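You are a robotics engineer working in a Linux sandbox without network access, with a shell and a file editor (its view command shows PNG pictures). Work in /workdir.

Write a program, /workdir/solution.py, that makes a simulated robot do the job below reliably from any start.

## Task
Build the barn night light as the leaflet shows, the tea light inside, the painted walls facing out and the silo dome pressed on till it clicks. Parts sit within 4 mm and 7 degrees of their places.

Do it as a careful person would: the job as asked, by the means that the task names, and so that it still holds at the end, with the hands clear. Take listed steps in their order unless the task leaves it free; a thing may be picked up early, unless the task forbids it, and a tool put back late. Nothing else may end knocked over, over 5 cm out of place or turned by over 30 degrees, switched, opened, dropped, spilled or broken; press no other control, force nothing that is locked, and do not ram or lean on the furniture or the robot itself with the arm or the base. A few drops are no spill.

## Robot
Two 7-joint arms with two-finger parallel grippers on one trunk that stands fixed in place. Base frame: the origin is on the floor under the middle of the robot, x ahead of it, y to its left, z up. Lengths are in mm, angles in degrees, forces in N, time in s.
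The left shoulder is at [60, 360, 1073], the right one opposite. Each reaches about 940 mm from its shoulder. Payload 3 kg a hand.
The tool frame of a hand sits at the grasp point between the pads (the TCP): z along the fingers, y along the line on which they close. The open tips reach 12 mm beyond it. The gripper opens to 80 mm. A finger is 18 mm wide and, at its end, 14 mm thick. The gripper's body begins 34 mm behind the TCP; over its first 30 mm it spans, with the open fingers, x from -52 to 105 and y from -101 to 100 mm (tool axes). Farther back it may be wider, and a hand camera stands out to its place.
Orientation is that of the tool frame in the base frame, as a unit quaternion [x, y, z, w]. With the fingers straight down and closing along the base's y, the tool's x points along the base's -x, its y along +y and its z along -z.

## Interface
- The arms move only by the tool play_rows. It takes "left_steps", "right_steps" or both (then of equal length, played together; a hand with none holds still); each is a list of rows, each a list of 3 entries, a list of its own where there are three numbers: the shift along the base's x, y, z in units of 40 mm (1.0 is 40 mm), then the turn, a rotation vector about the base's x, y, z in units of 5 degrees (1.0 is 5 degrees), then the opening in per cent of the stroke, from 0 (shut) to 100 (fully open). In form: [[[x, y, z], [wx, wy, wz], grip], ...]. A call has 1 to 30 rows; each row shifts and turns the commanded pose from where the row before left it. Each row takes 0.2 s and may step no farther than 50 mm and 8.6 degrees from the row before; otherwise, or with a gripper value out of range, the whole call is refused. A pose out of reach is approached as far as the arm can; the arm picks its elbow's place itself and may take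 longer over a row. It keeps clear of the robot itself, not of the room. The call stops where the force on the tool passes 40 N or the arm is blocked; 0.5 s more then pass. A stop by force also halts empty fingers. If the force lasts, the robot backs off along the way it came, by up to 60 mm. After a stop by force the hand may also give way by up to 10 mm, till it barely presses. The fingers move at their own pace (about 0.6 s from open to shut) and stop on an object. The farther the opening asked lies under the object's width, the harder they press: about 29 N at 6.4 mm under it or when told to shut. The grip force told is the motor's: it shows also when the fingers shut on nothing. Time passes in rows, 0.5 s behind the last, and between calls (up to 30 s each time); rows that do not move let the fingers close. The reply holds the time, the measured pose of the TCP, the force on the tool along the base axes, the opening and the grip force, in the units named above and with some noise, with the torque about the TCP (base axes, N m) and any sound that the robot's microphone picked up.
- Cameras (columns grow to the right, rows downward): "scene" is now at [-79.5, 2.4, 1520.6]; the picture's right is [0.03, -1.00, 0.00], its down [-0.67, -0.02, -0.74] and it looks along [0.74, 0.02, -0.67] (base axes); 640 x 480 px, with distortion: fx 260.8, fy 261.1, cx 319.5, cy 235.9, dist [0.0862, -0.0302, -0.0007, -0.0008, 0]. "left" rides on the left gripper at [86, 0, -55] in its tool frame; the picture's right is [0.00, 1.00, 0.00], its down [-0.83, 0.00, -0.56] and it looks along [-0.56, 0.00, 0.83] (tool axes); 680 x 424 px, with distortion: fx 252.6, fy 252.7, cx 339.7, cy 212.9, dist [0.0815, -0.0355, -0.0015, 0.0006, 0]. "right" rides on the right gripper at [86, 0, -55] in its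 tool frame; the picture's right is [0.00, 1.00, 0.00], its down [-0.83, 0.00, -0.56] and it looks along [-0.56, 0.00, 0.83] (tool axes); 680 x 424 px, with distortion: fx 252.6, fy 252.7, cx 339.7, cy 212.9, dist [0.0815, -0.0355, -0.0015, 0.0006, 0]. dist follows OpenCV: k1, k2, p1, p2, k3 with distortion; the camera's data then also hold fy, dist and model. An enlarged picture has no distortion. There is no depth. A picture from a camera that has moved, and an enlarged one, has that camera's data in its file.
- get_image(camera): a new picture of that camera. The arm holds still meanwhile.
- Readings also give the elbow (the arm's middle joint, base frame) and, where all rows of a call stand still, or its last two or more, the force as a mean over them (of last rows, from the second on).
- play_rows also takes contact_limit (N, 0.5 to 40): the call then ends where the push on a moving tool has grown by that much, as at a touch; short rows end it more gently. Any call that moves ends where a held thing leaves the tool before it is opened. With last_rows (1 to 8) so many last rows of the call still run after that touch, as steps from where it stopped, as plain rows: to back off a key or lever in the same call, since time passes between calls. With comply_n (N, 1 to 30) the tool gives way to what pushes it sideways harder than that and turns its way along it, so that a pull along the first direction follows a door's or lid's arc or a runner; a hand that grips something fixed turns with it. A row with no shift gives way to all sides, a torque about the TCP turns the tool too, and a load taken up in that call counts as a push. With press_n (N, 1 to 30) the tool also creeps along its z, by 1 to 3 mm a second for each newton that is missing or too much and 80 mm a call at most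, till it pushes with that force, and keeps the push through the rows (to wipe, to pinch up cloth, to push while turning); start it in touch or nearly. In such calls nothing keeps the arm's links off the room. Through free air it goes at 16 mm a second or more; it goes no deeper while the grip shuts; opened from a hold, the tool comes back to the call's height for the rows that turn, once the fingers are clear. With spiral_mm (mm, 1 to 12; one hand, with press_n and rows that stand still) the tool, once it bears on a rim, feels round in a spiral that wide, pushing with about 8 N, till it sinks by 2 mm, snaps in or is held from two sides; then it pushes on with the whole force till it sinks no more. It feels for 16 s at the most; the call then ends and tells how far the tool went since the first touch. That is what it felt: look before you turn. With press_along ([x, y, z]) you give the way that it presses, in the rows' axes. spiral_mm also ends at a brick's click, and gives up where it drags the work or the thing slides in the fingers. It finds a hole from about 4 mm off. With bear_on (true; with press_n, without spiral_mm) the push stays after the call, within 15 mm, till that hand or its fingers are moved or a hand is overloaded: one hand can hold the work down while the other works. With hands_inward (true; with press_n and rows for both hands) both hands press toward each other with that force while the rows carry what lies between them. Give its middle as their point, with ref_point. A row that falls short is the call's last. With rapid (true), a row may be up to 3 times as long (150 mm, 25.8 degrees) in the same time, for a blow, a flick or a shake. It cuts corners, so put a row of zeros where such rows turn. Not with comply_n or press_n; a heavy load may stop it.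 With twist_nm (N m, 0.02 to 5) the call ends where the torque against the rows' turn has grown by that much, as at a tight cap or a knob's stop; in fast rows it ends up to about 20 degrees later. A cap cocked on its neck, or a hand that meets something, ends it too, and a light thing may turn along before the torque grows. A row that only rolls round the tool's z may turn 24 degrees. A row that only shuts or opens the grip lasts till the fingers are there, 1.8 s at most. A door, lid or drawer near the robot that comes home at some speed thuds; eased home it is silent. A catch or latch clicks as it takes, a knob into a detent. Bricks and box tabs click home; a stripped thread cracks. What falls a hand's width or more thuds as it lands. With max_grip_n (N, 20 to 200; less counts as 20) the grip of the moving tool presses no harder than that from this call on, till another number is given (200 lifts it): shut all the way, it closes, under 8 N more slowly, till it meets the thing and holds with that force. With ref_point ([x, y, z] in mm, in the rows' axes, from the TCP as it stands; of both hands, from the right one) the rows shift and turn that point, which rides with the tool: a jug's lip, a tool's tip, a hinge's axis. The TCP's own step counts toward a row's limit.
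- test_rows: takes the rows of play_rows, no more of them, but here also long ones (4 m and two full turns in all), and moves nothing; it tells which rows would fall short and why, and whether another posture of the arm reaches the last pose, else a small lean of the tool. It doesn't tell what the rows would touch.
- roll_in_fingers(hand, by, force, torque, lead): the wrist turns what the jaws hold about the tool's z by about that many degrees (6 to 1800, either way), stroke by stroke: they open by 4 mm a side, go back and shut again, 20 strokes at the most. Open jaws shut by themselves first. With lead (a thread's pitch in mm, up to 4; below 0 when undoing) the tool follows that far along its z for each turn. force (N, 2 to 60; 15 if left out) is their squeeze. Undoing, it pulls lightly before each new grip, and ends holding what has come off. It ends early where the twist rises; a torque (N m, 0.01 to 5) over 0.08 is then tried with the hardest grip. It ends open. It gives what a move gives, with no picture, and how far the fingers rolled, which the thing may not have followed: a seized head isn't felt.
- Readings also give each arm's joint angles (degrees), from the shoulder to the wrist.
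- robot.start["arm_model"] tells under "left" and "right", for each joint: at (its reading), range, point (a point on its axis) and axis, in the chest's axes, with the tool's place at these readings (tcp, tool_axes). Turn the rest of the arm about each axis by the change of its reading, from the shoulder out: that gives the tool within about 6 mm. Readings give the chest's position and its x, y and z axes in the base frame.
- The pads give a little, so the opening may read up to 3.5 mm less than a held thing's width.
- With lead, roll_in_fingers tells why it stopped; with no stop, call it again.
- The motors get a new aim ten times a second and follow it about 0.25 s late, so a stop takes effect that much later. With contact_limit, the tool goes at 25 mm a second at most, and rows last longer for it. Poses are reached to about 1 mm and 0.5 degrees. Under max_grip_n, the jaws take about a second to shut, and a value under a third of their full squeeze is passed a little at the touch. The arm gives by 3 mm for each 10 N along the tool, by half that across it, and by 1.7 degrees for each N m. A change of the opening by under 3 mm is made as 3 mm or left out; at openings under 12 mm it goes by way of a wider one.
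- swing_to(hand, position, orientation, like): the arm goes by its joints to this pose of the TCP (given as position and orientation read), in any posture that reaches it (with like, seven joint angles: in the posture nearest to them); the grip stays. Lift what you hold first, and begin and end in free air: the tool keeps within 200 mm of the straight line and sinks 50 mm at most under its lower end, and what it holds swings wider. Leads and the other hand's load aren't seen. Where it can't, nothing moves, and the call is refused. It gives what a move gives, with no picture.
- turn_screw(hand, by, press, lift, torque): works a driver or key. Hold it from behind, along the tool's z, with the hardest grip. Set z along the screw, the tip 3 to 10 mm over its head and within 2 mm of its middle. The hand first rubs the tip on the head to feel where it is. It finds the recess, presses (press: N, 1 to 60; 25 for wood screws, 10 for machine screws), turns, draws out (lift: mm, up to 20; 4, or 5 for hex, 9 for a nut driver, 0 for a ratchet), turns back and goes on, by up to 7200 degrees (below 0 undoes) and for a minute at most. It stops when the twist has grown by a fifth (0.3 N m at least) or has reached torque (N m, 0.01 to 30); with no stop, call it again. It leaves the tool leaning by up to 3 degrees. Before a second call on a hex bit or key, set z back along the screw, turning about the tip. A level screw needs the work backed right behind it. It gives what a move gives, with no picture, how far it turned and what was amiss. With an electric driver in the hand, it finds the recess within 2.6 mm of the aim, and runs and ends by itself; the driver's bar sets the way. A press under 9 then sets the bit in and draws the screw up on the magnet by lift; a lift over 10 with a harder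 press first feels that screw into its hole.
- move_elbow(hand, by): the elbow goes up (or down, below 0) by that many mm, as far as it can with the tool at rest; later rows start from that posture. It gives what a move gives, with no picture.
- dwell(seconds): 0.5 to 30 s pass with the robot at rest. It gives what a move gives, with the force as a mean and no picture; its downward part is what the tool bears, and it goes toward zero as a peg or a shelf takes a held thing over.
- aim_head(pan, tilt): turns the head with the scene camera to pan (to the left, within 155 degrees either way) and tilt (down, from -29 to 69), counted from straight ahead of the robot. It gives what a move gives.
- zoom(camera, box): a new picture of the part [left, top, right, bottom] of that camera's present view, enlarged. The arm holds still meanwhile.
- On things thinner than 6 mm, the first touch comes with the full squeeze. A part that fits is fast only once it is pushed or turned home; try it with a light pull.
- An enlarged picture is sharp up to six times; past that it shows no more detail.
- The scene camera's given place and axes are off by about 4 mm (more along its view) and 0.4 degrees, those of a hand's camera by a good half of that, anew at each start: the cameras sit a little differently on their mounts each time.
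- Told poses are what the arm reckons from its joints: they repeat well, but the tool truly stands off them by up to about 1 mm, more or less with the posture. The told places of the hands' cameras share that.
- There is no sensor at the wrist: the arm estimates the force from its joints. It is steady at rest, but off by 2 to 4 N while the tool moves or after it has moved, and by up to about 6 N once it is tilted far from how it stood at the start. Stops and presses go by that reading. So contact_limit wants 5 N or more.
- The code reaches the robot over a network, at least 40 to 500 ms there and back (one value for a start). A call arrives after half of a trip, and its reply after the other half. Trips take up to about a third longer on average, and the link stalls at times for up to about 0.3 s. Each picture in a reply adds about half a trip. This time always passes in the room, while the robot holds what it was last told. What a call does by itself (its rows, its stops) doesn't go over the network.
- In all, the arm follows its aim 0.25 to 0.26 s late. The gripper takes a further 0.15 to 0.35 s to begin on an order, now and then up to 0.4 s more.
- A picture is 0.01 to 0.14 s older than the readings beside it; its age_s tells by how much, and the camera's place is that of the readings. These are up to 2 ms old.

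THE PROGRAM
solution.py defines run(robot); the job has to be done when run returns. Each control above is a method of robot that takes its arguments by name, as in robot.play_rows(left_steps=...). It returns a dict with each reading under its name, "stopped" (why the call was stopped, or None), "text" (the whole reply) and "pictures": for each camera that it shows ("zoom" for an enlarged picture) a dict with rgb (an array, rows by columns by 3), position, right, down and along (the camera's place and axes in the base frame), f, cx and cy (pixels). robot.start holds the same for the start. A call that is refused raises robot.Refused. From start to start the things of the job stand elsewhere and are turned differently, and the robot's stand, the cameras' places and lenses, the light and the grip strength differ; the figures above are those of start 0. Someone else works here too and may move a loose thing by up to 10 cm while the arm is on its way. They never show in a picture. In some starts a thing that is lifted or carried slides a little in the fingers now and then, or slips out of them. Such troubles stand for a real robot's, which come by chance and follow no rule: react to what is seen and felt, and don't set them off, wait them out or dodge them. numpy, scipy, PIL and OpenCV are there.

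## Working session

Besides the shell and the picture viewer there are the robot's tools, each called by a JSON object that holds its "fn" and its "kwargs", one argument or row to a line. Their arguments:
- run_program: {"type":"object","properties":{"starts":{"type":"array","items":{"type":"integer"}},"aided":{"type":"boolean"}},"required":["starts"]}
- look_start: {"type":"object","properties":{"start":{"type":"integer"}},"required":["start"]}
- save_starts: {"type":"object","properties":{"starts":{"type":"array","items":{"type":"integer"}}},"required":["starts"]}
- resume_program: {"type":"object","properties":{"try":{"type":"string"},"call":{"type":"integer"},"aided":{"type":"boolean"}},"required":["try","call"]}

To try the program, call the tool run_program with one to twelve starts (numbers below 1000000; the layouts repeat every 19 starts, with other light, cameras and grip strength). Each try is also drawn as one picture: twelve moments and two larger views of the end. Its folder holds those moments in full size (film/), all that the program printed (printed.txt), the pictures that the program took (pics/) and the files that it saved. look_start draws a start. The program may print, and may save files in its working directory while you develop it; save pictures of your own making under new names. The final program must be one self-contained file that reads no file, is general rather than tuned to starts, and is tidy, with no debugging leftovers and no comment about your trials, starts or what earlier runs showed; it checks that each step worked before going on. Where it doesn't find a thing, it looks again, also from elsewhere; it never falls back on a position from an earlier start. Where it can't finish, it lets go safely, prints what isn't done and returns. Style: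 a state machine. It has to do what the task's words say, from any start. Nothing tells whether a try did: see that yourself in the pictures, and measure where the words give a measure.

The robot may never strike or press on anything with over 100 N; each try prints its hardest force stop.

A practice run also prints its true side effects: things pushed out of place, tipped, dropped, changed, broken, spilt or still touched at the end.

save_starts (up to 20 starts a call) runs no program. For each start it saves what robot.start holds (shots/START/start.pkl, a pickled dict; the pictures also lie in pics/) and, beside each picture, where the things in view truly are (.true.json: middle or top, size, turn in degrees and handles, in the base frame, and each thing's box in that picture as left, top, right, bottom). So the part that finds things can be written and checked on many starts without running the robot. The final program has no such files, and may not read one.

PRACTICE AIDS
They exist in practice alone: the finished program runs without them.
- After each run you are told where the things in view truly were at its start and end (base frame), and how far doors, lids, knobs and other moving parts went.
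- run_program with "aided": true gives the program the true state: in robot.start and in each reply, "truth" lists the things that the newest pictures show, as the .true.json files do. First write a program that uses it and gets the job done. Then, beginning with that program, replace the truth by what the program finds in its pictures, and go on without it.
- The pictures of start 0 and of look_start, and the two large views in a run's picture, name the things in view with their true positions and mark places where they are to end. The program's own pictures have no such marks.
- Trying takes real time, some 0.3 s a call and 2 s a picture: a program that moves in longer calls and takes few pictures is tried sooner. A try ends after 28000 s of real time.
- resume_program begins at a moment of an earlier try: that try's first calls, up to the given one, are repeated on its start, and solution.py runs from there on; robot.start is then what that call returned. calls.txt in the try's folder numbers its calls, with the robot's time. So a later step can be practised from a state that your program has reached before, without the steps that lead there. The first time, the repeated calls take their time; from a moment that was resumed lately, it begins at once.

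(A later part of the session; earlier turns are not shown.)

```bash
cd /workdir; ls; wc -l src/*.py
```

```text
ba.py
build.sh
cs.py
data
dd.py
dev.py
devwrap.py
drops.py
ed.py
ev.py
ev2.py
exlib.py
exp.py
fake.py
final.py
hx.py
inj.py
inject.py
keep
keep.sh
lay.py
lg.sh
m.png
m1.png
m2.png
mklay.py
mont.py
offs.py
pic.py
pics
rf.py
rm.py
runs
shots
solution.py
src
src_v1
src_v2
src_v3
src_v4
start0
t1.py
t10.py
t11.py
t12.py
t13.py
t14.py
t15.py
t16.py
t17.py
t2.py
t3.py
t4.py
t5.py
t6.py
t7.py
t8.py
t9.py
tl.py
tp.py
tq.py
tr.py
tr2.py
tv.py
vt.py
why.py
  326 src/1_kit.py
  323 src/2_vision.py
  310 src/3_arm.py
  620 src/4_bench.py
  375 src/5_job.py
 1954 total
```

```bash
cd /workdir; cat src/1_kit.py
```

```text
"""Builds the barn night light as its leaflet shows.

The things are known as models made of convex solids. Their poses come from
fitting the models' edges to the pictures; the same models serve to choose
grasps that are in reach and touch nothing else. The job itself is the state
machine `Job` at the end of this file.

Units are mm, degrees and N. A pose is a 4 x 4 matrix. Seen from its front, a
thing's own x runs to the right, its y to the back and its z up.
"""
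import itertools
from dataclasses import dataclass, replace

import cv2
import numpy as np
from scipy.ndimage import gaussian_filter1d, maximum_filter
from scipy.optimize import least_squares
from scipy.spatial import ConvexHull
from scipy.spatial.transform import Rotation

# ---------------------------------------------------------------------- poses

UP = np.array([0.0, 0.0, 1.0])


def norm(v):
    return np.linalg.norm(v, axis=-1)


def unit(v):
    return v / np.maximum(norm(v), 1e-9)[..., None]


def wrap(degrees):
    return (degrees + 180) % 360 - 180


def angle(a, b):
    return np.degrees(np.arccos(np.clip(a @ b, -1, 1)))


def grid(*axes):
    return np.stack(np.meshgrid(*axes), -1).reshape(-1, len(axes)).astype(float)


def shift(x=0.0, y=0.0, z=0.0):
    pose = np.eye(4)
    pose[:3, 3] = x, y, z
    return pose


def turn(x=0.0, y=0.0, z=0.0):
    """The pose that turns by this rotation vector."""
    pose = np.eye(4)
    pose[:3, :3] = cv2.Rodrigues(np.radians([x, y, z]))[0]
    return pose


def motion(six):
    return shift(*six[:3]) @ turn(*six[3:])


def six_of(pose):
    """The shift and the rotation vector of a pose."""
    return np.r_[pose[:3, 3], Rotation.from_matrix(pose[:3, :3]).as_rotvec(degrees=True)]


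def inv(pose):
    return np.linalg.inv(pose)


def apply(pose, points):
    return np.asarray(points, float) @ pose[:3, :3].T + pose[:3, 3]


def yaw_of(pose):
    return np.degrees(np.arctan2(pose[1, 0], pose[0, 0]))


# --------------------------------------------------------------------- shapes

OAK, BIRCH, HOLE = (185, 130, 72), (210, 175, 122), (70, 42, 22)
RED, WHITE, SLATE = (170, 40, 35), (235, 230, 218), (76, 77, 81)
GREEN, YELLOW, BROWN = (45, 115, 60), (240, 180, 40), (80, 45, 25)
PINK, BLACK, STEEL = (215, 55, 115), (40, 38, 36), (200, 198, 190)


class Shape:
    """A union of convex solids, each given as (corners, colour)."""

    def __init__(self, *solids):
        planes, edges, owners = [], [], []
        for corners, _ in solids:
            hull = ConvexHull(corners)
            planes.append(np.unique(hull.equations.round(5), axis=0))
            edges.append(np.vstack(self._edge_samples(hull)))
            owners += [len(planes) - 1] * len(edges[-1])
        self.planes = np.vstack(planes)
        counts = [len(p) for p in planes]
        self.first_plane = np.cumsum([0] + counts[:-1])
        self.solid_of_plane = np.repeat(np.arange(len(solids)), counts)
        self.colours = np.array([colour for _, colour in solids], float)
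        edges = np.vstack(edges)
        inward = [unit(edges[:, 5 - k] - edges[:, k] * (edges[:, 2] * edges[:, 3]).sum(1)[:, None]) for k in (2, 3)]
        beyond = [edges[:, 0] + 0.3 * way - 0.02 * edges[:, k] for way, k in zip(inward, (2, 3))]
        own = self.colours[owners]
        seam = [((self.outside(points) < 0) & (own[:, None] == self.colours).all(2)).any(1) for points in beyond]
        edges = edges[~(seam[0] | seam[1])]
        self.points, self.tangents, self.normals = edges[:, 0], edges[:, 1], edges[:, 2:]
        self.sharp = (self.normals[:, 0] * self.normals[:, 1]).sum(1) < 0.85
        self.corners = np.vstack([corners for corners, _ in solids])
        self.middle = (self.corners.min(0) + self.corners.max(0)) / 2
        self.half_size = np.ptp(self.corners, axis=0) / 2
        self.radius = norm(self.corners - self.middle).max()

    @staticmethod
    def _edge_samples(hull):
        """Points 2 mm apart on the edges, each with its tangent and both face normals."""
        samples, normals = [], hull.equations[:, :3]
        for face, neighbours in enumerate(hull.neighbors):
            for k, other in enumerate(neighbours):
                if other > face and normals[face] @ normals[other] < 0.99999:
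                    a, b = hull.points[np.delete(hull.simplices[face], k)]
                    count = max(1, round(norm(b - a) / 2))
                    sample = np.tile([a, unit(b - a), normals[face], normals[other]], (count, 1, 1))
                    sample[:, 0] += np.outer((np.arange(count) + 0.5) / count, b - a)
                    samples.append(sample)
        return samples

    def cast(self, eye, rays):
        """Where rays first meet the shape: distance (inf for a miss), colour, normal."""
        slope = rays @ self.planes[:, :3].T + 1e-12
        reach = -(self.planes[:, :3] @ eye + self.planes[:, 3]) / slope
        entering = np.where(slope < 0, reach, -np.inf)
        near = np.maximum.reduceat(entering, self.first_plane, axis=1)
        far = np.minimum.reduceat(np.where(slope > 0, reach, np.inf), self.first_plane, axis=1)
        near[(near > far) | (near < 0)] = np.inf
        solid = near.argmin(1)
        plane = np.where(self.solid_of_plane == solid[:, None], entering, -np.inf).argmax(1)
        return near.min(1), self.colours[solid], self.planes[plane, :3]

    def outside(self, points):
        """How far each of the points lies outside each solid, at least."""
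        return np.maximum.reduceat(points @ self.planes[:, :3].T + self.planes[:, 3], self.first_plane, axis=1)

    def distance(self, points):
        return self.outside(points).min()


def box(xs, ys, zs, colour):
    """A block; a single number stands for plus and minus that much."""
    spans = [(-s, s) if np.isscalar(s) else s for s in (xs, ys, zs)]
    return np.array(list(itertools.product(*spans)), float), colour


def plate(outline, colour, ys=(-4, 4)):
    return np.array([(x, y, z) for x, z in outline for y in ys], float), colour


def paint(outline, colour, coat=1):
    """Paint on a plate's front."""
    return plate(outline, colour, (-4 - 0.05 * coat, -3.9))


def mirrored(*half):
    return [(side * x, z) for x, z in half for side in (-1, 1)]


def oblong(x, z, half_width, half_height):
    return [(x + i * half_width, z + k * half_height) for i in (-1, 1) for k in (-1, 1)]


def circle(x, z, radius, count=32, start=0):
    angles = np.radians(start + np.arange(count) * 360 / count)
    return list(zip(x + radius * np.cos(angles), z + radius * np.sin(angles)))


def lathe(profile, colour, x=0, y=0, count=32):
    return np.array([(*xy, z) for r, z in profile for xy in circle(x, y, r, count)]), colour


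def peg(half_width, root, tip):
    """A tab with its lead-in."""
    shank = box(half_width, 4, (root, tip + 1.5 * np.sign(root - tip)), BIRCH)[0]
    return np.vstack([shank, box(half_width - 1.5, 2.5, (tip,), BIRCH)[0]]), BIRCH


def slot(x, y, half_x, half_y):
    return box((x - half_x, x + half_x), (y - half_y, y + half_y), (-0.1, 0.03), HOLE)


def window(x, z):
    return [paint(oblong(x, z, 7, 7), WHITE, 2), plate(oblong(x, z, 4.5, 4.5), HOLE, (-4.15, 4.05))]


TAB = 9.0
BOARD_SIZE = np.array([160.0, 88.0, 22.0])      # half width, half depth, height
RACK_SIZE = np.array([125.0, 130.0, 18.0])
DOWEL = np.array([78.0, 32.0, 100.0])           # its top
BARN = (-35, 22)

BOARD = Shape(
    box(*BOARD_SIZE[:2], (-BOARD_SIZE[2], 0), OAK),
    lathe([(5, 0), (5, DOWEL[2] - 1.5), (3.5, DOWEL[2])], BIRCH, *DOWEL[:2], count=16),
    slot(-35, 66, 30.2, 4.2), slot(-35, -22, 30.2, 4.2), slot(-79, 22, 4.2, 24.2),
    slot(9, 22, 4.2, 24.2), slot(-128, 58, 9.2, 4.2), slot(134, 58, 9.2, 4.2),
    slot(-125, -12, 6.2, 4.2), slot(128, -14, 6.2, 4.2),
    slot(-115, -66, 19.2, 4.2), slot(75, -66, 19.2, 4.2))
RACK = Shape(
    box(*RACK_SIZE[:2], (-RACK_SIZE[2], 0), BIRCH), slot(0, -100, 5.6, 4.6),
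    *[slot(side * x, y, half, 4.6) for side in (-1, 1) for x, y, half in
      [(64, 105.5, 30.6), (64, 35, 24.6), (100, -35, 9.6), (32, -35, 6.6), (82, -100, 19.6)]])
GABLE_OUTLINE = mirrored((48, 0), (48, 55), (32, 84), (0, 98))
GABLE = Shape(
    plate(GABLE_OUTLINE, BIRCH), peg(30, 0, -TAB), paint(GABLE_OUTLINE, RED), *window(0, 68.3),
    paint(oblong(0, 44, 22, 1.5), WHITE, 2),
    *[paint(oblong(x, 22.7, 1.5, 22.7), WHITE, 2) for x in (-20.5, 20.5)])
WALL_OUTLINE = mirrored((37.5, 0), (39.5, 4), (39.5, 54))
WALL = Shape(plate(WALL_OUTLINE, BIRCH), peg(24, 0, -TAB), paint(WALL_OUTLINE, RED),
             *window(-18, 32), *window(18, 32))
PINE = Shape(
    peg(9, 0, -TAB), box(12, 4, (0, 4), BROWN), box(5, 4, (4, 14), BROWN),
    plate(mirrored((20, 14), (9.5, 34)), GREEN), plate(mirrored((16, 34), (6.5, 53)), GREEN),
    plate(mirrored((12, 53), (1.2, 75)), GREEN))
SUNFLOWER = Shape(
    peg(6, 0, -TAB), plate(mirrored((9, 0), (3, 8)), GREEN), box(2.5, 4, (8, 30), GREEN),
    *[plate(circle(0, 42, 15.5, 4, start), YELLOW) for start in (0, 30, 60)],
    plate(circle(0, 42, 6.5, 16), BROWN, (-4.05, 4.05)))
HEART = Shape(
    peg(5, 0, -TAB), box(8, 4, (0, 3), BIRCH), box(2.5, 3.95, (3, 11), BIRCH),
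    *[plate([(side * x, z) for x, z in [(0, 7), (10.5, 17.4), (12.3, 20.4), (12.8, 23.2),
                                        (11.8, 26.7), (8.6, 29.1), (4.5, 29.2), (1.4, 27), (0, 24)]],
            PINK) for side in (-1, 1)])
FENCE = Shape(
    peg(19, 0, -TAB), box(28, 4, (0, 6), WHITE), box(28, 4, (20, 26), WHITE),
    *[plate(oblong(x, 16, 4, 16) + [(x, 37)], WHITE) for x in (-22.5, -7.5, 7.5, 22.5)])
ROOF = Shape(
    box(11, 54, (50, 65), SLATE), peg(5, 65, 65 + TAB),
    *[plate([(side * x, z) for x, z in pitch], SLATE, (-54, 54)) for side in (-1, 1) for pitch in
      ([(52.5, 0), (57.7, 0), (35.5, 39.6), (32.5, 36)], [(32.5, 36), (35.5, 39.6), (0, 55), (0, 50)])])
CUPOLA = Shape(
    box(17, 17, (24, 28), SLATE), box(14, 14, (0, 24), WHITE), box(5.2, 4.2, (-0.03, 28.03), BLACK),
    *[box(8, 14.1, (z - 1, z + 1), SLATE) for z in (8, 12, 16)])
TEA_LIGHT = Shape(lathe([(17.9, 0), (17.9, 17)], WHITE),
                  lathe([(2.7, 17), (4.5, 23), (0.8, 35)], YELLOW, count=16))
WHITE_RING, RED_RING = (Shape(lathe([(22, 0), (23, 1), (23, 29), (22, 30)], colour),
                              lathe([(5.5, -0.03), (5.5, 30.03)], np.multiply(colour, 0.4), count=16))
                        for colour in (WHITE, RED))
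DOME = Shape(lathe([(24.5, 0)] + [(24.5 * np.cos(a), 11 + 17.1 * np.sin(a))
                                for a in np.radians([0, 15, 30, 45, 60, 75, 88])], SLATE),
             lathe([(5.2, -0.03), (5.2, 10)], np.multiply(SLATE, 0.3), count=16))
ROUND = (TEA_LIGHT, WHITE_RING, RED_RING, DOME)

PALM = Shape(
    plate(mirrored((22, -34), (31, -42), (31, -104)), WHITE, (-101, 101)),
    box((-52, -31), 17, (-80, -42), WHITE), plate([(31, -92), (31, -76), (75, -58), (75, -75)], BLACK, (-13, 13)),
    box((73, 105), 13, (-82, -47), BLACK), lathe([(48, -104), (48, -260)], WHITE, count=8))
FINGER = Shape(
    plate(mirrored((9, -5.5), (9, 9), (6, 12)), BLACK, (0, 8.5)),
    plate(mirrored((9, -5.5), (9, 9), (6, 12)), STEEL, (8.5, 14)),
    (np.array([(x, y, z) for x in (-10, 10) for y, z in
               [(8, -5.5), (14, -5.5), (26, -25), (26, -36), (10, -36)]], float), STEEL))


class Thing:
    """A shape with a pose, which is kept relative to what carries it."""

    def __init__(self, name, shape, carrier=None, local=None):
        self.name, self.shape, self.carrier, self.local = name, shape, carrier, local
        self.astray = False         # it may lie any way up and on anything
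        self.last_pose = shift(700, 0, 0)

    @property
    def known(self):
        return self.local is not None and (self.carrier is None or self.carrier.known)

    @property
    def pose(self):
        return self.carrier.pose @ self.local if self.carrier else self.local

    @pose.setter
    def pose(self, pose):
        self.local = inv(self.carrier.pose) @ pose if self.carrier else pose

    def hand_to(self, carrier):
        pose = self.pose
        self.carrier = carrier
        self.pose = pose

    def lose(self):
        if self.known:
            self.last_pose = self.pose
        self.carrier = self.local = None

    def root(self):
        return self.carrier.root() if self.carrier else self

    def rides_on(self, other):
        return self is other or (self.carrier is not None and self.carrier.rides_on(other))

    def corners(self):
        return apply(self.pose, self.shape.corners)

    def middle(self):
        return apply(self.pose, self.shape.middle)

    def edges_from(self, eye):
        """The points and tangents of the edges that are turned toward the eye."""
        shape, pose = self.shape, self.pose
        facing = ((apply(inv(pose), eye) - shape.points)[:, None] * shape.normals).sum(2) > 0
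        drawn = np.where(shape.sharp, facing.any(1), facing[:, 0] != facing[:, 1])
        return apply(pose, shape.points[drawn]), shape.tangents[drawn] @ pose[:3, :3].T


def gap(a, b, enough=15.0):
    """The room between two things, known up to `enough`; below zero they overlap."""
    room = enough
    if norm(a.middle() - b.middle()) < a.shape.radius + b.shape.radius + enough:
        for one, other in (a, b), (b, a):
            points = apply(inv(other.pose) @ one.pose, one.shape.points)
            near = (abs(points - other.shape.middle) < other.shape.half_size + enough).all(1)
            if near.any():
                room = min(room, other.shape.distance(points[near]))
    return room
```

```bash
cd /workdir; cat src/2_vision.py
```

```text
# --------------------------------------------------------------------- seeing

OPPONENT = np.array([[0.12, 0.12, 0.12], [0.7, 0.0, -0.7], [-0.4, 0.8, -0.4]], np.float32).T


def tones_of(rgb):
    """Brightness and two hues, on a scale whose steps don't depend on the camera's gains.

    Brightness counts less, since it goes with the shadows.
    """
    return 100 * np.log(rgb + 15) @ OPPONENT


SEARCHED = np.arange(520, 1040, 4.0), np.arange(-660, 700, 4.0)     # x and y of the table in reach


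@dataclass
class Match:
    """How well a model lies on a picture."""
    share: float = 0.0      # of the edge points in view, those found where the model has them
    count: int = 0
    least: float = 0.0      # the share among the edges that run the way that fits worst

    def good(self, share=0.55):
        return self.share >= share and self.count >= 12


class View:
    """An undistorted picture, with the things that may show in it."""

    def __init__(self, picture, camera, things, table_height, table_colour):
        self.rgb = picture["rgb"].astype(np.float32)
        self.size = np.array(self.rgb.shape[1::-1])
        self.focal, self.centre = picture["f"], np.array([picture["cx"], picture["cy"]])
        self.camera, self.eye = camera, camera[:3, 3]
        self.things, self.table_height, self.table_colour = things, table_height, table_colour

    def project(self, points):
        local = (points - self.eye) @ self.camera[:3, :3]
        return self.centre + self.focal * local[..., :2] / np.maximum(local[..., 2:], 1.0)

    def rays(self, pixels):
        local = np.concatenate([(pixels - self.centre) / self.focal, np.ones_like(pixels[..., :1])], -1)
        return unit(local @ self.camera[:3, :3].T)

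    def shows(self, pixels):
        return ((pixels > 4) & (pixels < self.size - 5)).all(-1)

    @staticmethod
    def sample(image, pixels):
        return cv2.remap(image, pixels.astype(np.float32), None, cv2.INTER_LINEAR,
                         borderMode=cv2.BORDER_REPLICATE)

    def render(self, pixels):
        """The distance and the colour that the models give at these pixels."""
        rays = self.rays(pixels)
        depth = (self.eye[2] - self.table_height + 3) / np.maximum(-rays[:, 2], 1e-3)
        colour = np.tile(self.table_colour, (len(rays), 1))
        for thing in self.things:
            if not thing.known:
                continue
            to_middle, pose = thing.middle() - self.eye, thing.pose
            near = np.flatnonzero(to_middle @ to_middle - (rays @ to_middle) ** 2 < thing.shape.radius ** 2)
            if len(near):
                reach, coat, normal = thing.shape.cast(apply(inv(pose), self.eye), rays[near] @ pose[:3, :3])
                hit = reach < depth[near]
                depth[near[hit]] = reach[hit]
                colour[near[hit]] = coat[hit] * (0.62 + 0.38 * np.maximum(normal[hit] @ pose[2, :3], -0.3))[:, None]
        return depth, colour

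    def edges(self, things, faint=False):
        """The clean, unhidden edges of the things: points, normals in the picture, colour steps.

        With `faint`, edges between like colours count too; their step is unknown and given as zero.
        """
        points, tangents = np.hstack([thing.edges_from(self.eye) for thing in things])
        pixels = self.project(points)
        keep = np.flatnonzero(self.shows(pixels))
        keep = keep[::len(keep) // 1200 + 1]
        keep = keep[self.render(pixels[keep])[0] > norm(points[keep] - self.eye) - 0.7]
        points, pixels = points[keep], pixels[keep]
        normals = unit(self.project(points + 0.1 * tangents[keep]) - pixels)[:, ::-1] * (-1, 1)
        beside = pixels + np.array([-2, -0.5, 0.5, 2])[:, None, None] * normals
        tones = tones_of(self.render(beside.reshape(-1, 2))[1]).reshape(4, -1, 3)
        steps = tones[2] - tones[1]
        blur = norm(tones[1] - tones[0]) + norm(tones[3] - tones[2])
        clean = (norm(steps) > 12) & (blur < 0.4 * norm(steps))
        unknown = faint & (norm(steps * (1, 4, 4)) < 24) & (blur < 6)
        steps[unknown], clean[unknown] = 0, True
        return points[clean], normals[clean], steps[clean]

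    def offsets(self, points, normals, steps, reach):
        """How far along its normal (px) each edge lies in the picture; nan where it doesn't show."""
        limit = np.clip(reach * self.focal / norm(points - self.eye), 2.5, 60)
        along = np.arange(-np.ceil(limit.max()) - 3, np.ceil(limit.max()) + 3.1, 0.5)
        line = self.project(points)[:, None] + along[:, None] * normals[:, None]
        aside = normals[:, None, ::-1] * (-1, 1)
        colours = sum(self.sample(self.rgb, line + k * aside) for k in (-1, 0, 1)) / 3
        response = norm(gaussian_filter1d(colours, 1.4, axis=1, order=1) @ OPPONENT * (2, 1, 1))
        change = 6 * gaussian_filter1d(tones_of(colours), 2.0, axis=1, order=1)
        expected = norm(steps)[:, None]
        likeness = np.where(expected, (unit(change) * unit(steps)[:, None]).sum(2), 1)
        sharpness = (response - 1.2 * gaussian_filter1d(response, 6, axis=1)) / 1.2
        strength = np.where(expected, likeness * norm(change) / (expected + 1e-9), sharpness)
        peak = ((response == maximum_filter(response, (1, 3))) & (likeness > 0.35)
                & (strength > 0.15) & (response > 0.6) & (abs(along) <= limit[:, None]))
        merit = peak * likeness * np.minimum(strength, 0.8) * (1 - 0.6 * (along / limit[:, None]) ** 2)
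        row, best = np.arange(len(points)), merit.argmax(1).clip(1, len(along) - 2)
        before, at, after = (response[row, best + k] for k in (-1, 0, 1))
        fine = 0.25 * (before - after) / np.minimum(before - 2 * at + after, -1e-6)
        return np.where(peak[row, best], along[best] + fine, np.nan)

    def gauge(self, things, reach, nudges, faint):
        """One row for each edge point of the things.

        It holds the normal (2), the offset, the pixels to a mm, the lens's
        possible error, and how far each of the small motions would move it.
        """
        points, normals, steps = self.edges(things, faint)
        if len(points) < 4:
            return np.zeros((0, 5 + len(nudges)))
        pixels = self.project(points)
        return np.column_stack([
            normals, self.offsets(points, normals, steps, reach), self.focal / norm(points - self.eye),
            0.005 * self.focal * (norm(pixels - self.centre) / self.focal) ** 3,
            *[((self.project(apply(nudge, points)) - pixels) * normals).sum(1) for nudge in nudges]])

    def strange_edges(self):
        """For each of eight directions, a map of the picture's edges that no known thing accounts for."""
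        down, right = np.gradient(cv2.GaussianBlur(tones_of(self.rgb), (0, 0), 1.2), axis=(0, 1))
        steepest = np.hypot(norm(down), norm(right)) + 1e-6
        grain = cv2.medianBlur(np.uint8(100 * np.minimum(steepest, 1.2)), 17) / 100
        known = np.zeros(steepest.shape, np.uint8)
        for thing in self.things:
            if thing.known and thing.shape in (BOARD, RACK):
                pixels = self.project(apply(thing.pose, thing.shape.points))
                known[tuple(pixels[self.shows(pixels)].round().astype(int).T[::-1])] = 1
            elif thing.known and thing.shape is not PALM and (thing.middle() - self.eye) @ self.camera[:3, 2] > 60:
                cv2.fillConvexPoly(known, self.outline(thing.corners()), 1)
        strength = np.clip(2 * (steepest - 2.2 * grain - 0.2), 0, 1) * (1 - cv2.dilate(known, np.ones((7, 7))))
        return np.array([strength * (norm(np.cos(a) * right + np.sin(a) * down) / steepest) ** 8
                         for a in np.arange(8) * np.pi / 8], np.float32)

    def votes(self, maps, thing, shifts):
        """How well the thing's edges lie along those in the maps, for each of these shifts of it."""
        points, tangents = thing.edges_from(self.eye)
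        some = np.linspace(0, len(points) - 1, 70).astype(int)
        pixels = self.project(points[some])
        along = self.project(points[some] + tangents[some]) - pixels
        way = np.round(np.arctan2(along[:, 0], -along[:, 1]) * 8 / np.pi).astype(int) % 8
        moved = self.project(thing.middle() + shifts) - self.project(thing.middle())
        column, row = np.clip((pixels + moved[:, None] + 0.5).astype(int), 0, self.size - 1).T
        return norm(along) @ maps[way[:, None], row, column] / norm(along).sum()

    def balance(self):
        """Scales the colours so that the table looks as it does to the scene camera."""
        pixels = self.project(np.stack(np.meshgrid(*SEARCHED, self.table_height), -1)[:, 20:, 0])
        self.rgb *= self.table_colour / np.median(self.sample(self.rgb, pixels)[self.shows(pixels)], 0)

    def likeness(self, colour):
        """A map of how much each pixel looks like this colour, in light or in shade."""
        smooth = cv2.GaussianBlur(self.rgb, (0, 0), 1.0)
        ratio = np.log((smooth + 10) / (np.float32(colour) + 10))
        light = ratio.mean(2)
        off_hue = norm(ratio - light[..., None]) / (0.16 + 0.3 * np.log(colour).std())
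        off_light = np.maximum(abs(light + 0.25) - 0.45, 0) / 0.15
        return np.exp(-0.5 * (off_hue ** 2 + off_light ** 2)).astype(np.float32)

    def on_level(self, pixels, height):
        rays = self.rays(pixels)
        return self.eye + rays * ((height - self.eye[2]) / np.minimum(rays[..., 2:], -1e-3))

    def outline(self, points):
        return cv2.convexHull(self.project(points).round().astype(np.int32))[:, 0]

    def guesses(self, shape, poses, count):
        """Where on the table the picture has the shape's colour and outline, best first.

        `poses` are the ways in which it may stand, each at x = y = 0.
        """
        alike = self.likeness(shape.colours[0])
        alike *= alike > self.likeness(self.table_colour)
        for thing in self.things:
            if thing.known and thing.carrier is None and thing.shape is not PALM:
                cv2.fillConvexPoly(alike, self.outline((thing.corners() + thing.middle() / 4) * 0.8), 0)
        places = np.stack(np.meshgrid(*SEARCHED, apply(poses[0], shape.middle)[2]), -1)[:, :, 0]
        pixels = self.project(places)
        filled, around = (cv2.GaussianBlur(self.sample(alike, pixels) * self.shows(pixels), (0, 0), shape.radius / k)
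                          for k in (12, 5))
        filled -= 0.8 * around
        seeds = np.argwhere((filled == maximum_filter(filled, 7)) & (filled > 0.05))
        found = []
        for seed in sorted(seeds, key=lambda s: -filled[tuple(s)])[:2 * count]:
            for pose in poses:
                pose = shift(*places[tuple(seed)][:2]) @ pose
                outline = self.outline(apply(pose, shape.corners))
                rim = int(np.ptp(outline, axis=0).max() / 12) + 2
                corner, size = outline.min(0) - rim, np.ptp(outline, axis=0) + 2 * rim + 1
                if (size > 1.5 * self.size).any():
                    continue
                body = cv2.fillConvexPoly(np.zeros(size[::-1], np.float32), outline - corner, 1)
                around = cv2.dilate(body, np.ones((2 * rim + 1,) * 2)) - body
                patch = cv2.warpAffine(alike, np.c_[np.eye(2), size // 2 - corner], 2 * size)
                scores = cv2.matchTemplate(patch, body / body.sum() - around / around.sum(), cv2.TM_CCORR)
                _, score, _, best = cv2.minMaxLoc(scores)
                middle = apply(pose, shape.middle)
                moved = self.on_level(self.project(middle[None]) + best - size // 2, middle[2])[0]
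                found.append((score, shift(*(moved - middle)) @ pose))
        return [pose for _, pose in sorted(found, key=lambda f: -f[0])[:count]]


def fit(views, thing, spread, reach, about=None):
    """Moves the thing till its edges lie on those in the pictures.

    `spread` is the doubt about each of the three shifts and turns, in the
    frame `about` (by default the thing's own); `reach` is how far to search.
    """
    about = thing.pose if about is None else about
    start, spread, six = inv(about) @ thing.pose, np.array(spread, float), np.zeros(6)
    group = [t for t in views[0].things if t.rides_on(thing)]
    reaches = [reach * 0.6 ** k for k in range(8) if reach * 0.6 ** k > 1.3]
    for reach in reaches[:1] + reaches + [1.0]:
        nudges = [about @ motion(six + 0.01 * d) @ inv(about @ motion(six)) for d in np.diag(spread)]
        rows = np.vstack([view.gauge(group, reach, nudges, thing.astray) for view in views])
        found = rows[np.isfinite(rows[:, 2])]
        if len(found) < 8:
            return Match(0.0, len(rows))
        (offsets, scale, lens_error), slopes = found[:, 2:5].T, found[:, 5:] / 0.01
        drift, change = six / np.maximum(spread, 1e-9), np.zeros(6)
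        for width in (1.0, 0.6, 0.4, 0.25, 0.2):
            noise = np.maximum(width * reach * scale, 0.45 + lens_error / 2)
            weight = 0.15 / (noise ** 2 + (offsets - slopes @ change) ** 2) * min(reach, 3) ** 2
            change = np.linalg.solve((slopes.T * weight) @ slopes + np.eye(6), (slopes.T * weight) @ offsets - drift)
        six += change * spread
        thing.pose = about @ motion(six) @ start
    leeway = np.maximum((0.5 if len(views) == 1 else 0.9) * scale, 0.9) + lens_error
    close, normals = found[abs(offsets - slopes @ change) < leeway, :2], rows[:, :2]
    shares = np.linalg.eigvals(np.linalg.solve(normals.T @ normals + np.eye(2), close.T @ close))
    return Match(len(close) / len(rows), len(rows), shares.real.min())


def refine(views, thing, spread, reach, share=0.4):
    """Fits the thing if it shows, and tells whether it does."""
    before = thing.local
    found = fit(views, thing, spread, reach).good(share)
    thing.local = thing.local if found else before
    return found


def best_fit(views, thing, poses):
    """Fits the thing freely from each of the poses and keeps the best. Of equals, the nearest to the first wins."""
    best, best_score = None, 20
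    others = np.array([other.middle() for other in views[0].things if other.known and not other.rides_on(thing)])
    for thing.pose in poses:
        match = fit(views, thing, (4, 4, 5, 10, 10, 8), 6, shift(*thing.middle()))
        score = (match.share - 0.4) * match.count * (1 - norm(six_of(inv(poses[0]) @ thing.pose)[3:]) / 1800)
        plausible = match.count > 4 * thing.shape.radius and norm(others - thing.middle()).min() > 7
        if score > best_score and match.good(0.6) and plausible:
            best, best_score = thing.pose, score
    thing.pose = poses[0] if best is None else best
    return best is not None


def tumbles(views, thing, site, on_table):
    """Poses near the site in which a thing that has fallen would account for strange edges."""
    maps = [view.strange_edges() for view in views]
    places = site + np.stack(np.meshgrid(*[np.arange(-180, 181, 2.0)] * 2, 0), -1)[:, :, 0]
    strange, seen = np.zeros((2, *places.shape[:2]))
    for view, edges in zip(views, maps):
        pixels = view.project(places)
        shown = view.shows(pixels) & (on_table(view.on_level(pixels, view.table_height)) > 4)
        strange += shown * view.sample(cv2.blur(edges.max(0), (3, 3)), pixels)
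        seen += shown
    strange = cv2.GaussianBlur(strange / (seen + 0.5), (0, 0), thing.shape.radius / 4)
    seeds = np.argwhere((strange == maximum_filter(strange, 15)) & (strange > 0.01))
    seeds = sorted(seeds, key=lambda seed: -strange[tuple(seed)])
    stride = 1.5 + thing.shape.radius / 25
    shifts = stride * grid(range(-11, 12), range(-11, 12), [0])
    blur = round(stride * views[0].focal / norm(views[0].eye - site)) | 1
    maps = [np.array([cv2.blur(cv2.dilate(m, np.ones((blur, blur))), (blur, blur)) for m in edges]) for edges in maps]
    found = []
    for seed, stance in itertools.product([site] + [places[tuple(s)] for s in seeds[:5]], stances(thing.shape)):
        trials = []
        slabs = [t.shape.distance(apply(inv(t.pose), seed[None]) * (1, 1, 0) - UP * 9) for t in views[0].things[:2]]
        levels = [0] * int(min(slabs) > -8) + [19] * int(min(slabs) < 25)
        for level, yaw in itertools.product(levels, range(0, 360, 12)):
            thing.local = shift(*seed[:2], views[0].table_height + level) @ turn(z=yaw) @ stance
            votes = sum(view.votes(edges, thing, shifts) for view, edges in zip(views, maps))
            trials.append((votes.max(), yaw, shift(*shifts[votes.argmax()]) @ thing.local))
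        trials.sort(key=lambda trial: -trial[0])
        found += trials[:1] + [trial for trial in trials if abs(wrap(trial[1] - trials[0][1])) > 50][:1]
    thing.local = None
    return [pose for _, _, pose in sorted(found, key=lambda trial: -trial[0])]


def stances(shape):
    """The ways in which a shape may come to rest, each with its middle over the origin."""
    if shape in (WHITE_RING, RED_RING):
        tips = [turn(x=tip) for tip in (0, 30, 60, 90)]
    elif shape in ROUND:
        tips = [turn(x=tip) for tip in (0, 30, 90, 135, 180)]
    elif shape in (CUPOLA, ROOF):
        tips = [turn(), turn(x=85), turn(y=85), turn(x=180), turn(y=130)]
    else:
        tips = ([turn(x=tip) for tip in (0, 30, -30, 52, -52, 74, -74, 90, -90, 135, -135, 180)]
                + [turn(y=tip) for tip in (40, -40, 80, -80, 130, -130)])
    tips = [tip @ shift(*-shape.middle) for tip in tips]
    return [shift(z=-apply(tip, shape.corners)[:, 2].min()) @ tip for tip in tips]


def lookalikes(thing):
    """The thing's pose, and those in which it would fill much the same room."""
    middle = shift(*thing.shape.middle)
    flips = [turn(), turn(x=180), turn(y=180), turn(z=180)] + [turn(z=90), turn(z=-90)] * (thing.shape is CUPOLA)
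    return [thing.pose @ middle @ flip @ inv(middle) for flip in flips]


def camera_of(picture):
    pose = np.eye(4)
    pose[:3] = np.column_stack([picture[key] for key in ("right", "down", "along", "position")])
    return motion(six_of(pose))
```

```bash
cd /workdir; cat src/3_arm.py
```

```text
# --------------------------------------------------------------------- moving

DOWN = turn(y=180)          # the tool with its fingers straight down
PAD_MIDDLE = 3.5            # ahead of the TCP
PAD = np.array([point for point in grid(range(-8, 9), [0], range(-5, 12)) if abs(point).sum() < 18])
FAST, STEADY, SLOW, CREEP = 32.0, 12.0, 2.5, 0.45      # mm a row


class Trouble(Exception):
    """Something did not go as planned; the job looks afresh and goes on."""


def lean_of(pose):
    """The rotation vector that tips a tool from straight down to this pose."""
    axis = np.cross(-UP, pose[:3, 2])
    return unit(axis) * np.degrees(np.arctan2(norm(axis), -pose[2, 2]))


def twist_of(pose):
    return yaw_of(turn(*-lean_of(pose)) @ pose @ DOWN)


def raised(pose, by):
    return shift(z=by) @ pose


def backed(tool, by):
    """The tool drawn back as steeply as its pads can slide along what is between them."""
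    return shift(*by * unit(UP - tool[2, 1] * tool[:3, 1])) @ tool


def make_hand(pose, opening):
    palm = Thing("hand", PALM, None, pose)
    return [palm] + [Thing("finger", FINGER, palm, turn(z=side) @ shift(y=opening / 2)) for side in (0, 180)]


class Arm:
    """One arm with its hand and its camera."""

    def __init__(self, robot, side):
        start = robot.start
        self.robot, self.side, self.sign = robot, side, 1 if side == "left" else -1
        self.shoulder = np.add(start["chest position"], start["arm_model"][side]["point"][0])
        self.hand = make_hand(DOWN, 0)
        self.palm = self.hand[0]
        self.clicked = False
        self.aim = DOWN         # the pose last asked for, from which the next rows count
        self.read(start)
        self.grip = min(self.opening, 80.0)
        self.told_mount = inv(self.pose) @ camera_of(start["pictures"][side])
        self.mount = self.told_mount
        self.rest = shift(430, 520 * self.sign, 1050) @ DOWN

    @property
    def pose(self):
        return self.palm.pose

    def read(self, reply):
        pose = shift(*reply[f"{self.side}_position"])
        pose[:3, :3] = Rotation.from_quat(reply[f"{self.side}_orientation"]).as_matrix()
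        self.palm.pose = pose
        lag = six_of(inv(self.aim) @ pose)
        followed = not reply.get("stopped") and norm(lag[:3]) < 1.6 and norm(lag[3:]) < 0.7
        self.aim = self.aim @ motion(lag / 4) if followed else pose
        self.opening, self.joints = reply[f"{self.side}_opening"], reply[f"{self.side}_joint angles"]
        for finger, model in zip(self.hand[1:], make_hand(pose, self.opening)[1:]):
            finger.local = model.local
        self.force = reply[f"{self.side}_wrist_force"]
        self.clicked |= any(sound in str(reply.get("heard")) for sound in ("snap", "click"))

    def holds(self, width):
        return -4.5 < self.opening - width < 1.5

    def posture(self, pose):
        """With the elbow up at this pose: the reach to spare, the wrist's bend and roll, the forearm's swivel."""
        upper_arm, lower_arm, elbow_kink = 326.6, 392.8, np.radians(12.1)
        along = pose[:3, 2]
        to_flange = pose[:3, 3] - 207 * along - self.shoulder
        forearm = unit(to_flange)
        for _ in range(3):
            crank = unit((forearm @ along) * along - forearm)
            to_wrist = to_flange + 88 * crank
            length = norm(to_wrist)
            cosine = (length ** 2 + lower_arm ** 2 - upper_arm ** 2) / (2 * length * lower_arm)
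            rise = np.arcsin(to_wrist[2] / length) - np.arccos(min(cosine, 1)) - elbow_kink
            forearm = np.append(np.cos(rise) * unit(to_wrist[:2]), np.sin(rise))
        bent, down = (unit(way - (way @ forearm) * forearm) for way in (along, -UP))
        roll = self.sign * np.degrees(np.arctan2(pose[:3, 1] @ crank, pose[:3, 0] @ crank))
        return upper_arm + lower_arm - length, angle(forearm, along), wrap(roll + 45) - 45, angle(bent, down)

    def strain(self, pose):
        """How near a pose is to the arm's limits: 0 if it is easy, inf if it is beyond them."""
        spare, bend, roll, swivel = self.posture(pose)
        margins = np.array([spare - 4, bend - 14, 156 - abs(roll + 45), 130 - swivel])
        if margins.min() < 0:
            return np.inf
        return 3 * (np.maximum(1 - margins / 22, 0) ** 2).sum()

    def effort(self, tool):
        """The strain of working at this pose and of coming to it from above."""
        above = raised(tool, 1000 - tool[2, 3]) if tool[2, 3] < 900 else tool
        return max(self.strain(tool), self.strain(above) / 2) + abs(self.posture(tool)[2]) / 150

    def line(self, start, goal, step=FAST):
        """One pose a row from start to goal, turning the way that the wrist can."""
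        roll = self.sign * (self.posture(goal)[2] - self.posture(start)[2])
        twist = wrap(twist_of(goal) - twist_of(start) - roll) + roll
        way, tipping = goal[:3, 3] - start[:3, 3], lean_of(goal) - lean_of(start)
        count = int(np.ceil(max(norm(way) / step, np.hypot(twist, norm(tipping)) / 7, 1)))
        paces = np.r_[0.25, 0.6, np.ones(count - 1), 0.6, 0.25] if step > SLOW else np.ones(count)
        return [shift(*start[:3, 3] + t * way) @ turn(*lean_of(start) + t * tipping)
                @ turn(z=twist_of(start) + t * twist) @ DOWN for t in np.cumsum(paces) / paces.sum()]

    def move(self, *legs, opening=None, touch=None):
        """Goes through the legs, each (pose, mm a row). True if a touch of that force ended it."""
        poses = [self.aim]
        for goal, step in legs:
            poses += self.line(poses[-1], goal, step)
        if opening is not None:
            self.grip = opening
        places = np.round([pose[:3, 3] for pose in poses], 1)       # the robot counts in tenths of a mm
        rows = [[(way / 40).tolist(), (six_of(b @ inv(a))[3:] / 5).tolist(), self.grip / 0.8]
                for way, a, b in zip(np.diff(places, axis=0), poses, poses[1:])]
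        limit = {"contact_limit": touch} if touch else {}
        for first in range(0, len(rows), 30):
            reply = self.robot.play_rows(**{f"{self.side}_steps": rows[first:first + 30]}, **limit)
            self.aim = poses[min(first + 30, len(rows))]
            self.read(reply)
            if reply["stopped"]:
                if touch and "force" in reply["stopped"]:
                    return True
                raise Trouble(reply["stopped"])
        return False

    def push(self, force):
        """Pushes down till something clicks or the force is reached, and eases off again."""
        depth = 0
        while not self.clicked and self.force[2] < force and depth < 24:
            self.move((raised(self.aim, -2), CREEP))
            depth += 2
        self.move((raised(self.aim, max(depth - 2, 0)), SLOW / 2))

        self.grip = opening
        rows = [[[0, 0, 0], [0, 0, 0], opening / 0.8]] * 2
        self.read(self.robot.play_rows(**{f"{self.side}_steps": rows}))

    def raise_elbow(self):
        if abs(self.joints[2]) > 25:
            self.read(self.robot.move_elbow(hand=self.side, by=300))

    def swing_to_rest(self):
        self.read(self.robot.swing_to(hand=self.side, position=self.rest[:3, 3].tolist(),
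                                      orientation=[0, 1, 0, 0], like=[-23, -10, 0, 135, 0, 55, -23]))


# --------------------------------------------------------------- the leaflet


@dataclass
class Grasp:
    pose: np.ndarray        # the tool in the part's frame
    width: float
    cost: float
    margin: float = 12.0

    @property
    def opening(self):
        return min(self.width + self.margin, 80)


def grasps(width, heights, ways=(0, 180), leans=(0, 6, 13, 20, 28, 36), at=(0, 0), cost=0):
    """Grasps with the pads' middle at one of the heights, of which the first is best.

    Way 0 closes along the part's y; the tool leans about the line on which it closes.
    """
    return [Grasp(shift(*at, height) @ turn(z=way) @ turn(y=lean) @ DOWN @ shift(z=-PAD_MIDDLE),
                  width, cost + abs(lean) / 20 + rank / 2)
            for rank, height in enumerate(heights) for way in ways
            for lean in sorted({side * lean for lean in leans for side in (-1, 1)})]


ANY_TURN = tuple(range(0, 360, 15))
GRASPS = {
    TEA_LIGHT: grasps(36, (14.5, 16), (0,)),
    GABLE: grasps(8, (80,), leans=(0, 10, 20)) + grasps(8, (91, 94, 97), leans=(0,), cost=9),
    WALL: grasps(8, (45, 48.5), leans=(0,)),
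    ROOF: grasps(22, (61, 62.5), (90, -90), (0, 10, 20, 28, 36, 44, 52, 60)),
    CUPOLA: grasps(34, (21.5,), (0, 90, 180, -90)),
    HEART: grasps(8, (20, 24)),
    WHITE_RING: grasps(46, (26,), (0,), (0, 10, 20)),
    RED_RING: grasps(46, (26,), (0,), (0, 10, 20)),
    DOME: grasps(49, (11.5, 13), (0,)),
    SUNFLOWER: grasps(8, (42,)),
    PINE: grasps(8, (60, 68)),
    FENCE: grasps(56, (23, 28), (90, -90)) + grasps(8, (28,)),
    BOARD: grasps(10, (78, 88), ANY_TURN, (0, 15, 28, 40, 50), DOWEL[:2]),
}


def pinches(ways, *spots):
    """Poses of the tool all round the lines that run these ways through each of the spots (x, z) and its mirror."""
    return [shift(x, 0, z) @ across @ grasp.pose for x, z in sorted(set(mirrored(*spots))) for across in ways
            for grasp in grasps(0, (0,), leans=range(0, 181, 15))]


WIDTH, THICKNESS, HEIGHT = [turn(z=90)], [turn()], [turn(x=90)]
ASLANT, DIAMETER = [turn(y=by) @ turn(z=90) for by in (-45, 45)], [turn(z=by) for by in range(0, 180, 15)]
PINCHES = {     # ways to take up a part that has fallen, and to hold it between two handovers
    GABLE: pinches(WIDTH, (0, -10.5)) + pinches(THICKNESS, (0, 80), (35, 13), (35, 48), (0, 5)),
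    WALL: (pinches(WIDTH, (0, -10.5)) + pinches(HEIGHT, (0, 22.5), (14, 22.5), (35, 27))
           + pinches(THICKNESS, (0, 45), (30, 10), (31, 46), (0, 2))),
    HEART: (pinches(WIDTH, (0, 23), (0, 0)) + pinches(HEIGHT, (0, 10)) + pinches(ASLANT, (0, 19))
            + pinches(THICKNESS, (0, 22), (0, -3))),
    SUNFLOWER: (pinches(WIDTH, (0, 42), (0, 0)) + pinches(HEIGHT, (0, 24)) + pinches(ASLANT, (0, 42))
                + pinches(THICKNESS, (0, 44), (0, -1))),
    PINE: pinches(WIDTH, (0, 1), (0, 14), (0, 34), (0, 53)) + pinches(THICKNESS, (0, 62), (6, 22), (0, -1)),
    FENCE: (pinches(WIDTH, (0, 3), (0, 23), (0, -10.5)) + pinches(HEIGHT, (7.5, 14))
            + pinches(THICKNESS, (0, 28), (21, 24), (19, 3), (0, -1))),
    CUPOLA: pinches(WIDTH + THICKNESS, (0, 9), (0, 26)) + pinches(HEIGHT, (0, 14)),
    ROOF: pinches(WIDTH, (0, 61)),
    **{shape: pinches(DIAMETER, (0, height)) for shape, height in zip(ROUND, (8, 10, 10, 5))},
}


def pinch(shape, pose):
    """The grasp that shutting the fingers at this pose gives. It costs the more, the less the pads get hold of."""
    eyes = apply(pose, [(0, -1e4, 0), (0, 1e4, 0)])
    depths = np.array([shape.cast(eye, unit(apply(pose, PAD) - eye))[0] for eye in eyes])
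    nearest = depths.min(1)
    area = (depths < nearest[:, None] + 2.5).all(0).sum()
    if area < 10:
        return Grasp(pose, 0, np.inf)
    return Grasp(pose @ shift(y=(nearest[0] - nearest[1]) / 2), 2e4 - nearest.sum(), 100 / area, 8)


@dataclass(eq=False)
class Step:
    """A part and where it goes."""
    part: Thing
    base: Thing             # None for the table
    seat: np.ndarray        # on the base
    entries: tuple = (TAB,)     # heights over the seat at which the part enters something tight
    short: float = 0.0      # the hand has no room to take it lower than this
    tip: float = 0.0        # it is tipped by this much about its x on the way in
    choices: list = None    # of grasps
    clicks: bool = False

    def __post_init__(self):
        self.origin = Thing("origin", self.part.shape, self.part.carrier, self.part.local)
        self.choices = self.choices or GRASPS[self.part.shape]
        self.turns = ANY_TURN if self.part.shape in ROUND else (0,)

    @property
    def haunts(self):
        """The snug places into which the part may drop."""
        places = self.origin, Thing("seat", self.part.shape, self.base, self.seat)
        return [place for place in places if place.known]

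    @property
    def goal(self):
        return self.base.pose @ self.seat if self.base else self.seat

    @property
    def release(self):
        """The part's pose where the hand lets go of it."""
        return self.goal @ shift(z=(self.short - TAB) / 2) @ turn(x=self.tip) @ shift(z=(self.short + TAB) / 2)

    def sits_in(self, place):
        """Whether the part is in that place but for a press."""
        off = inv(place.pose) @ self.part.pose
        askew = angle(off[:3, 2], UP) if self.part.shape in ROUND else norm(six_of(off)[3:])
        return norm(off[:2, 3]) < 2.5 and abs(off[2, 3]) < 8 and askew < 7


def leaflet(board, rack):
    """The kit's parts in the order in which they go on."""
    def racked(name, shape, x, y):
        return Thing(name, shape, rack, shift(x, y))

    def on_dowel(name, shape, height):
        over = DOWEL[2] - height
        return Step(Thing(name, shape), board, shift(*DOWEL[:2], height), (over,), max(over - 60.5, 0),
                    clicks=shape is DOME)

    roof, cupola = Thing("roof", ROOF), Thing("cupola", CUPOLA)
    between_gables = (62, 58, 54, TAB)
    return [
        Step(Thing("tea light", TEA_LIGHT), board, shift(*BARN, -4.3), (4.3,)),
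        Step(racked("front gable", GABLE, 64, 105.5), board, shift(-35, -22)),
        Step(racked("back gable", GABLE, -64, 105.5), board, shift(-35, 66) @ turn(z=180)),
        Step(racked("left wall", WALL, -64, 35), board, shift(-79, 22) @ turn(z=-90), between_gables),
        Step(racked("right wall", WALL, 64, 35), board, shift(9, 22) @ turn(z=90), between_gables,
             short=5.0, tip=-3.0, choices=grasps(8, (55,), leans=(0,))),
        Step(roof, board, shift(*BARN, 48), (10, 6)),
        Step(cupola, roof, shift(z=65)),
        Step(racked("heart", HEART, 0, -100), cupola, shift(z=28)),
        on_dowel("lower white ring", WHITE_RING, 0),
        on_dowel("red ring", RED_RING, 30),
        on_dowel("upper white ring", WHITE_RING, 60),
        on_dowel("dome", DOME, 90),
        Step(racked("left sunflower", SUNFLOWER, -32, -35), board, shift(-125, -12)),
        Step(racked("right sunflower", SUNFLOWER, 32, -35), board, shift(128, -14)),
        Step(racked("right pine", PINE, 100, -35), board, shift(134, 58)),
        Step(racked("left pine", PINE, -100, -35), board, shift(-128, 58)),
        Step(racked("left fence", FENCE, 82, -100), board, shift(-115, -66)),
        Step(racked("right fence", FENCE, -82, -100), board, shift(75, -66)),
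    ]
```

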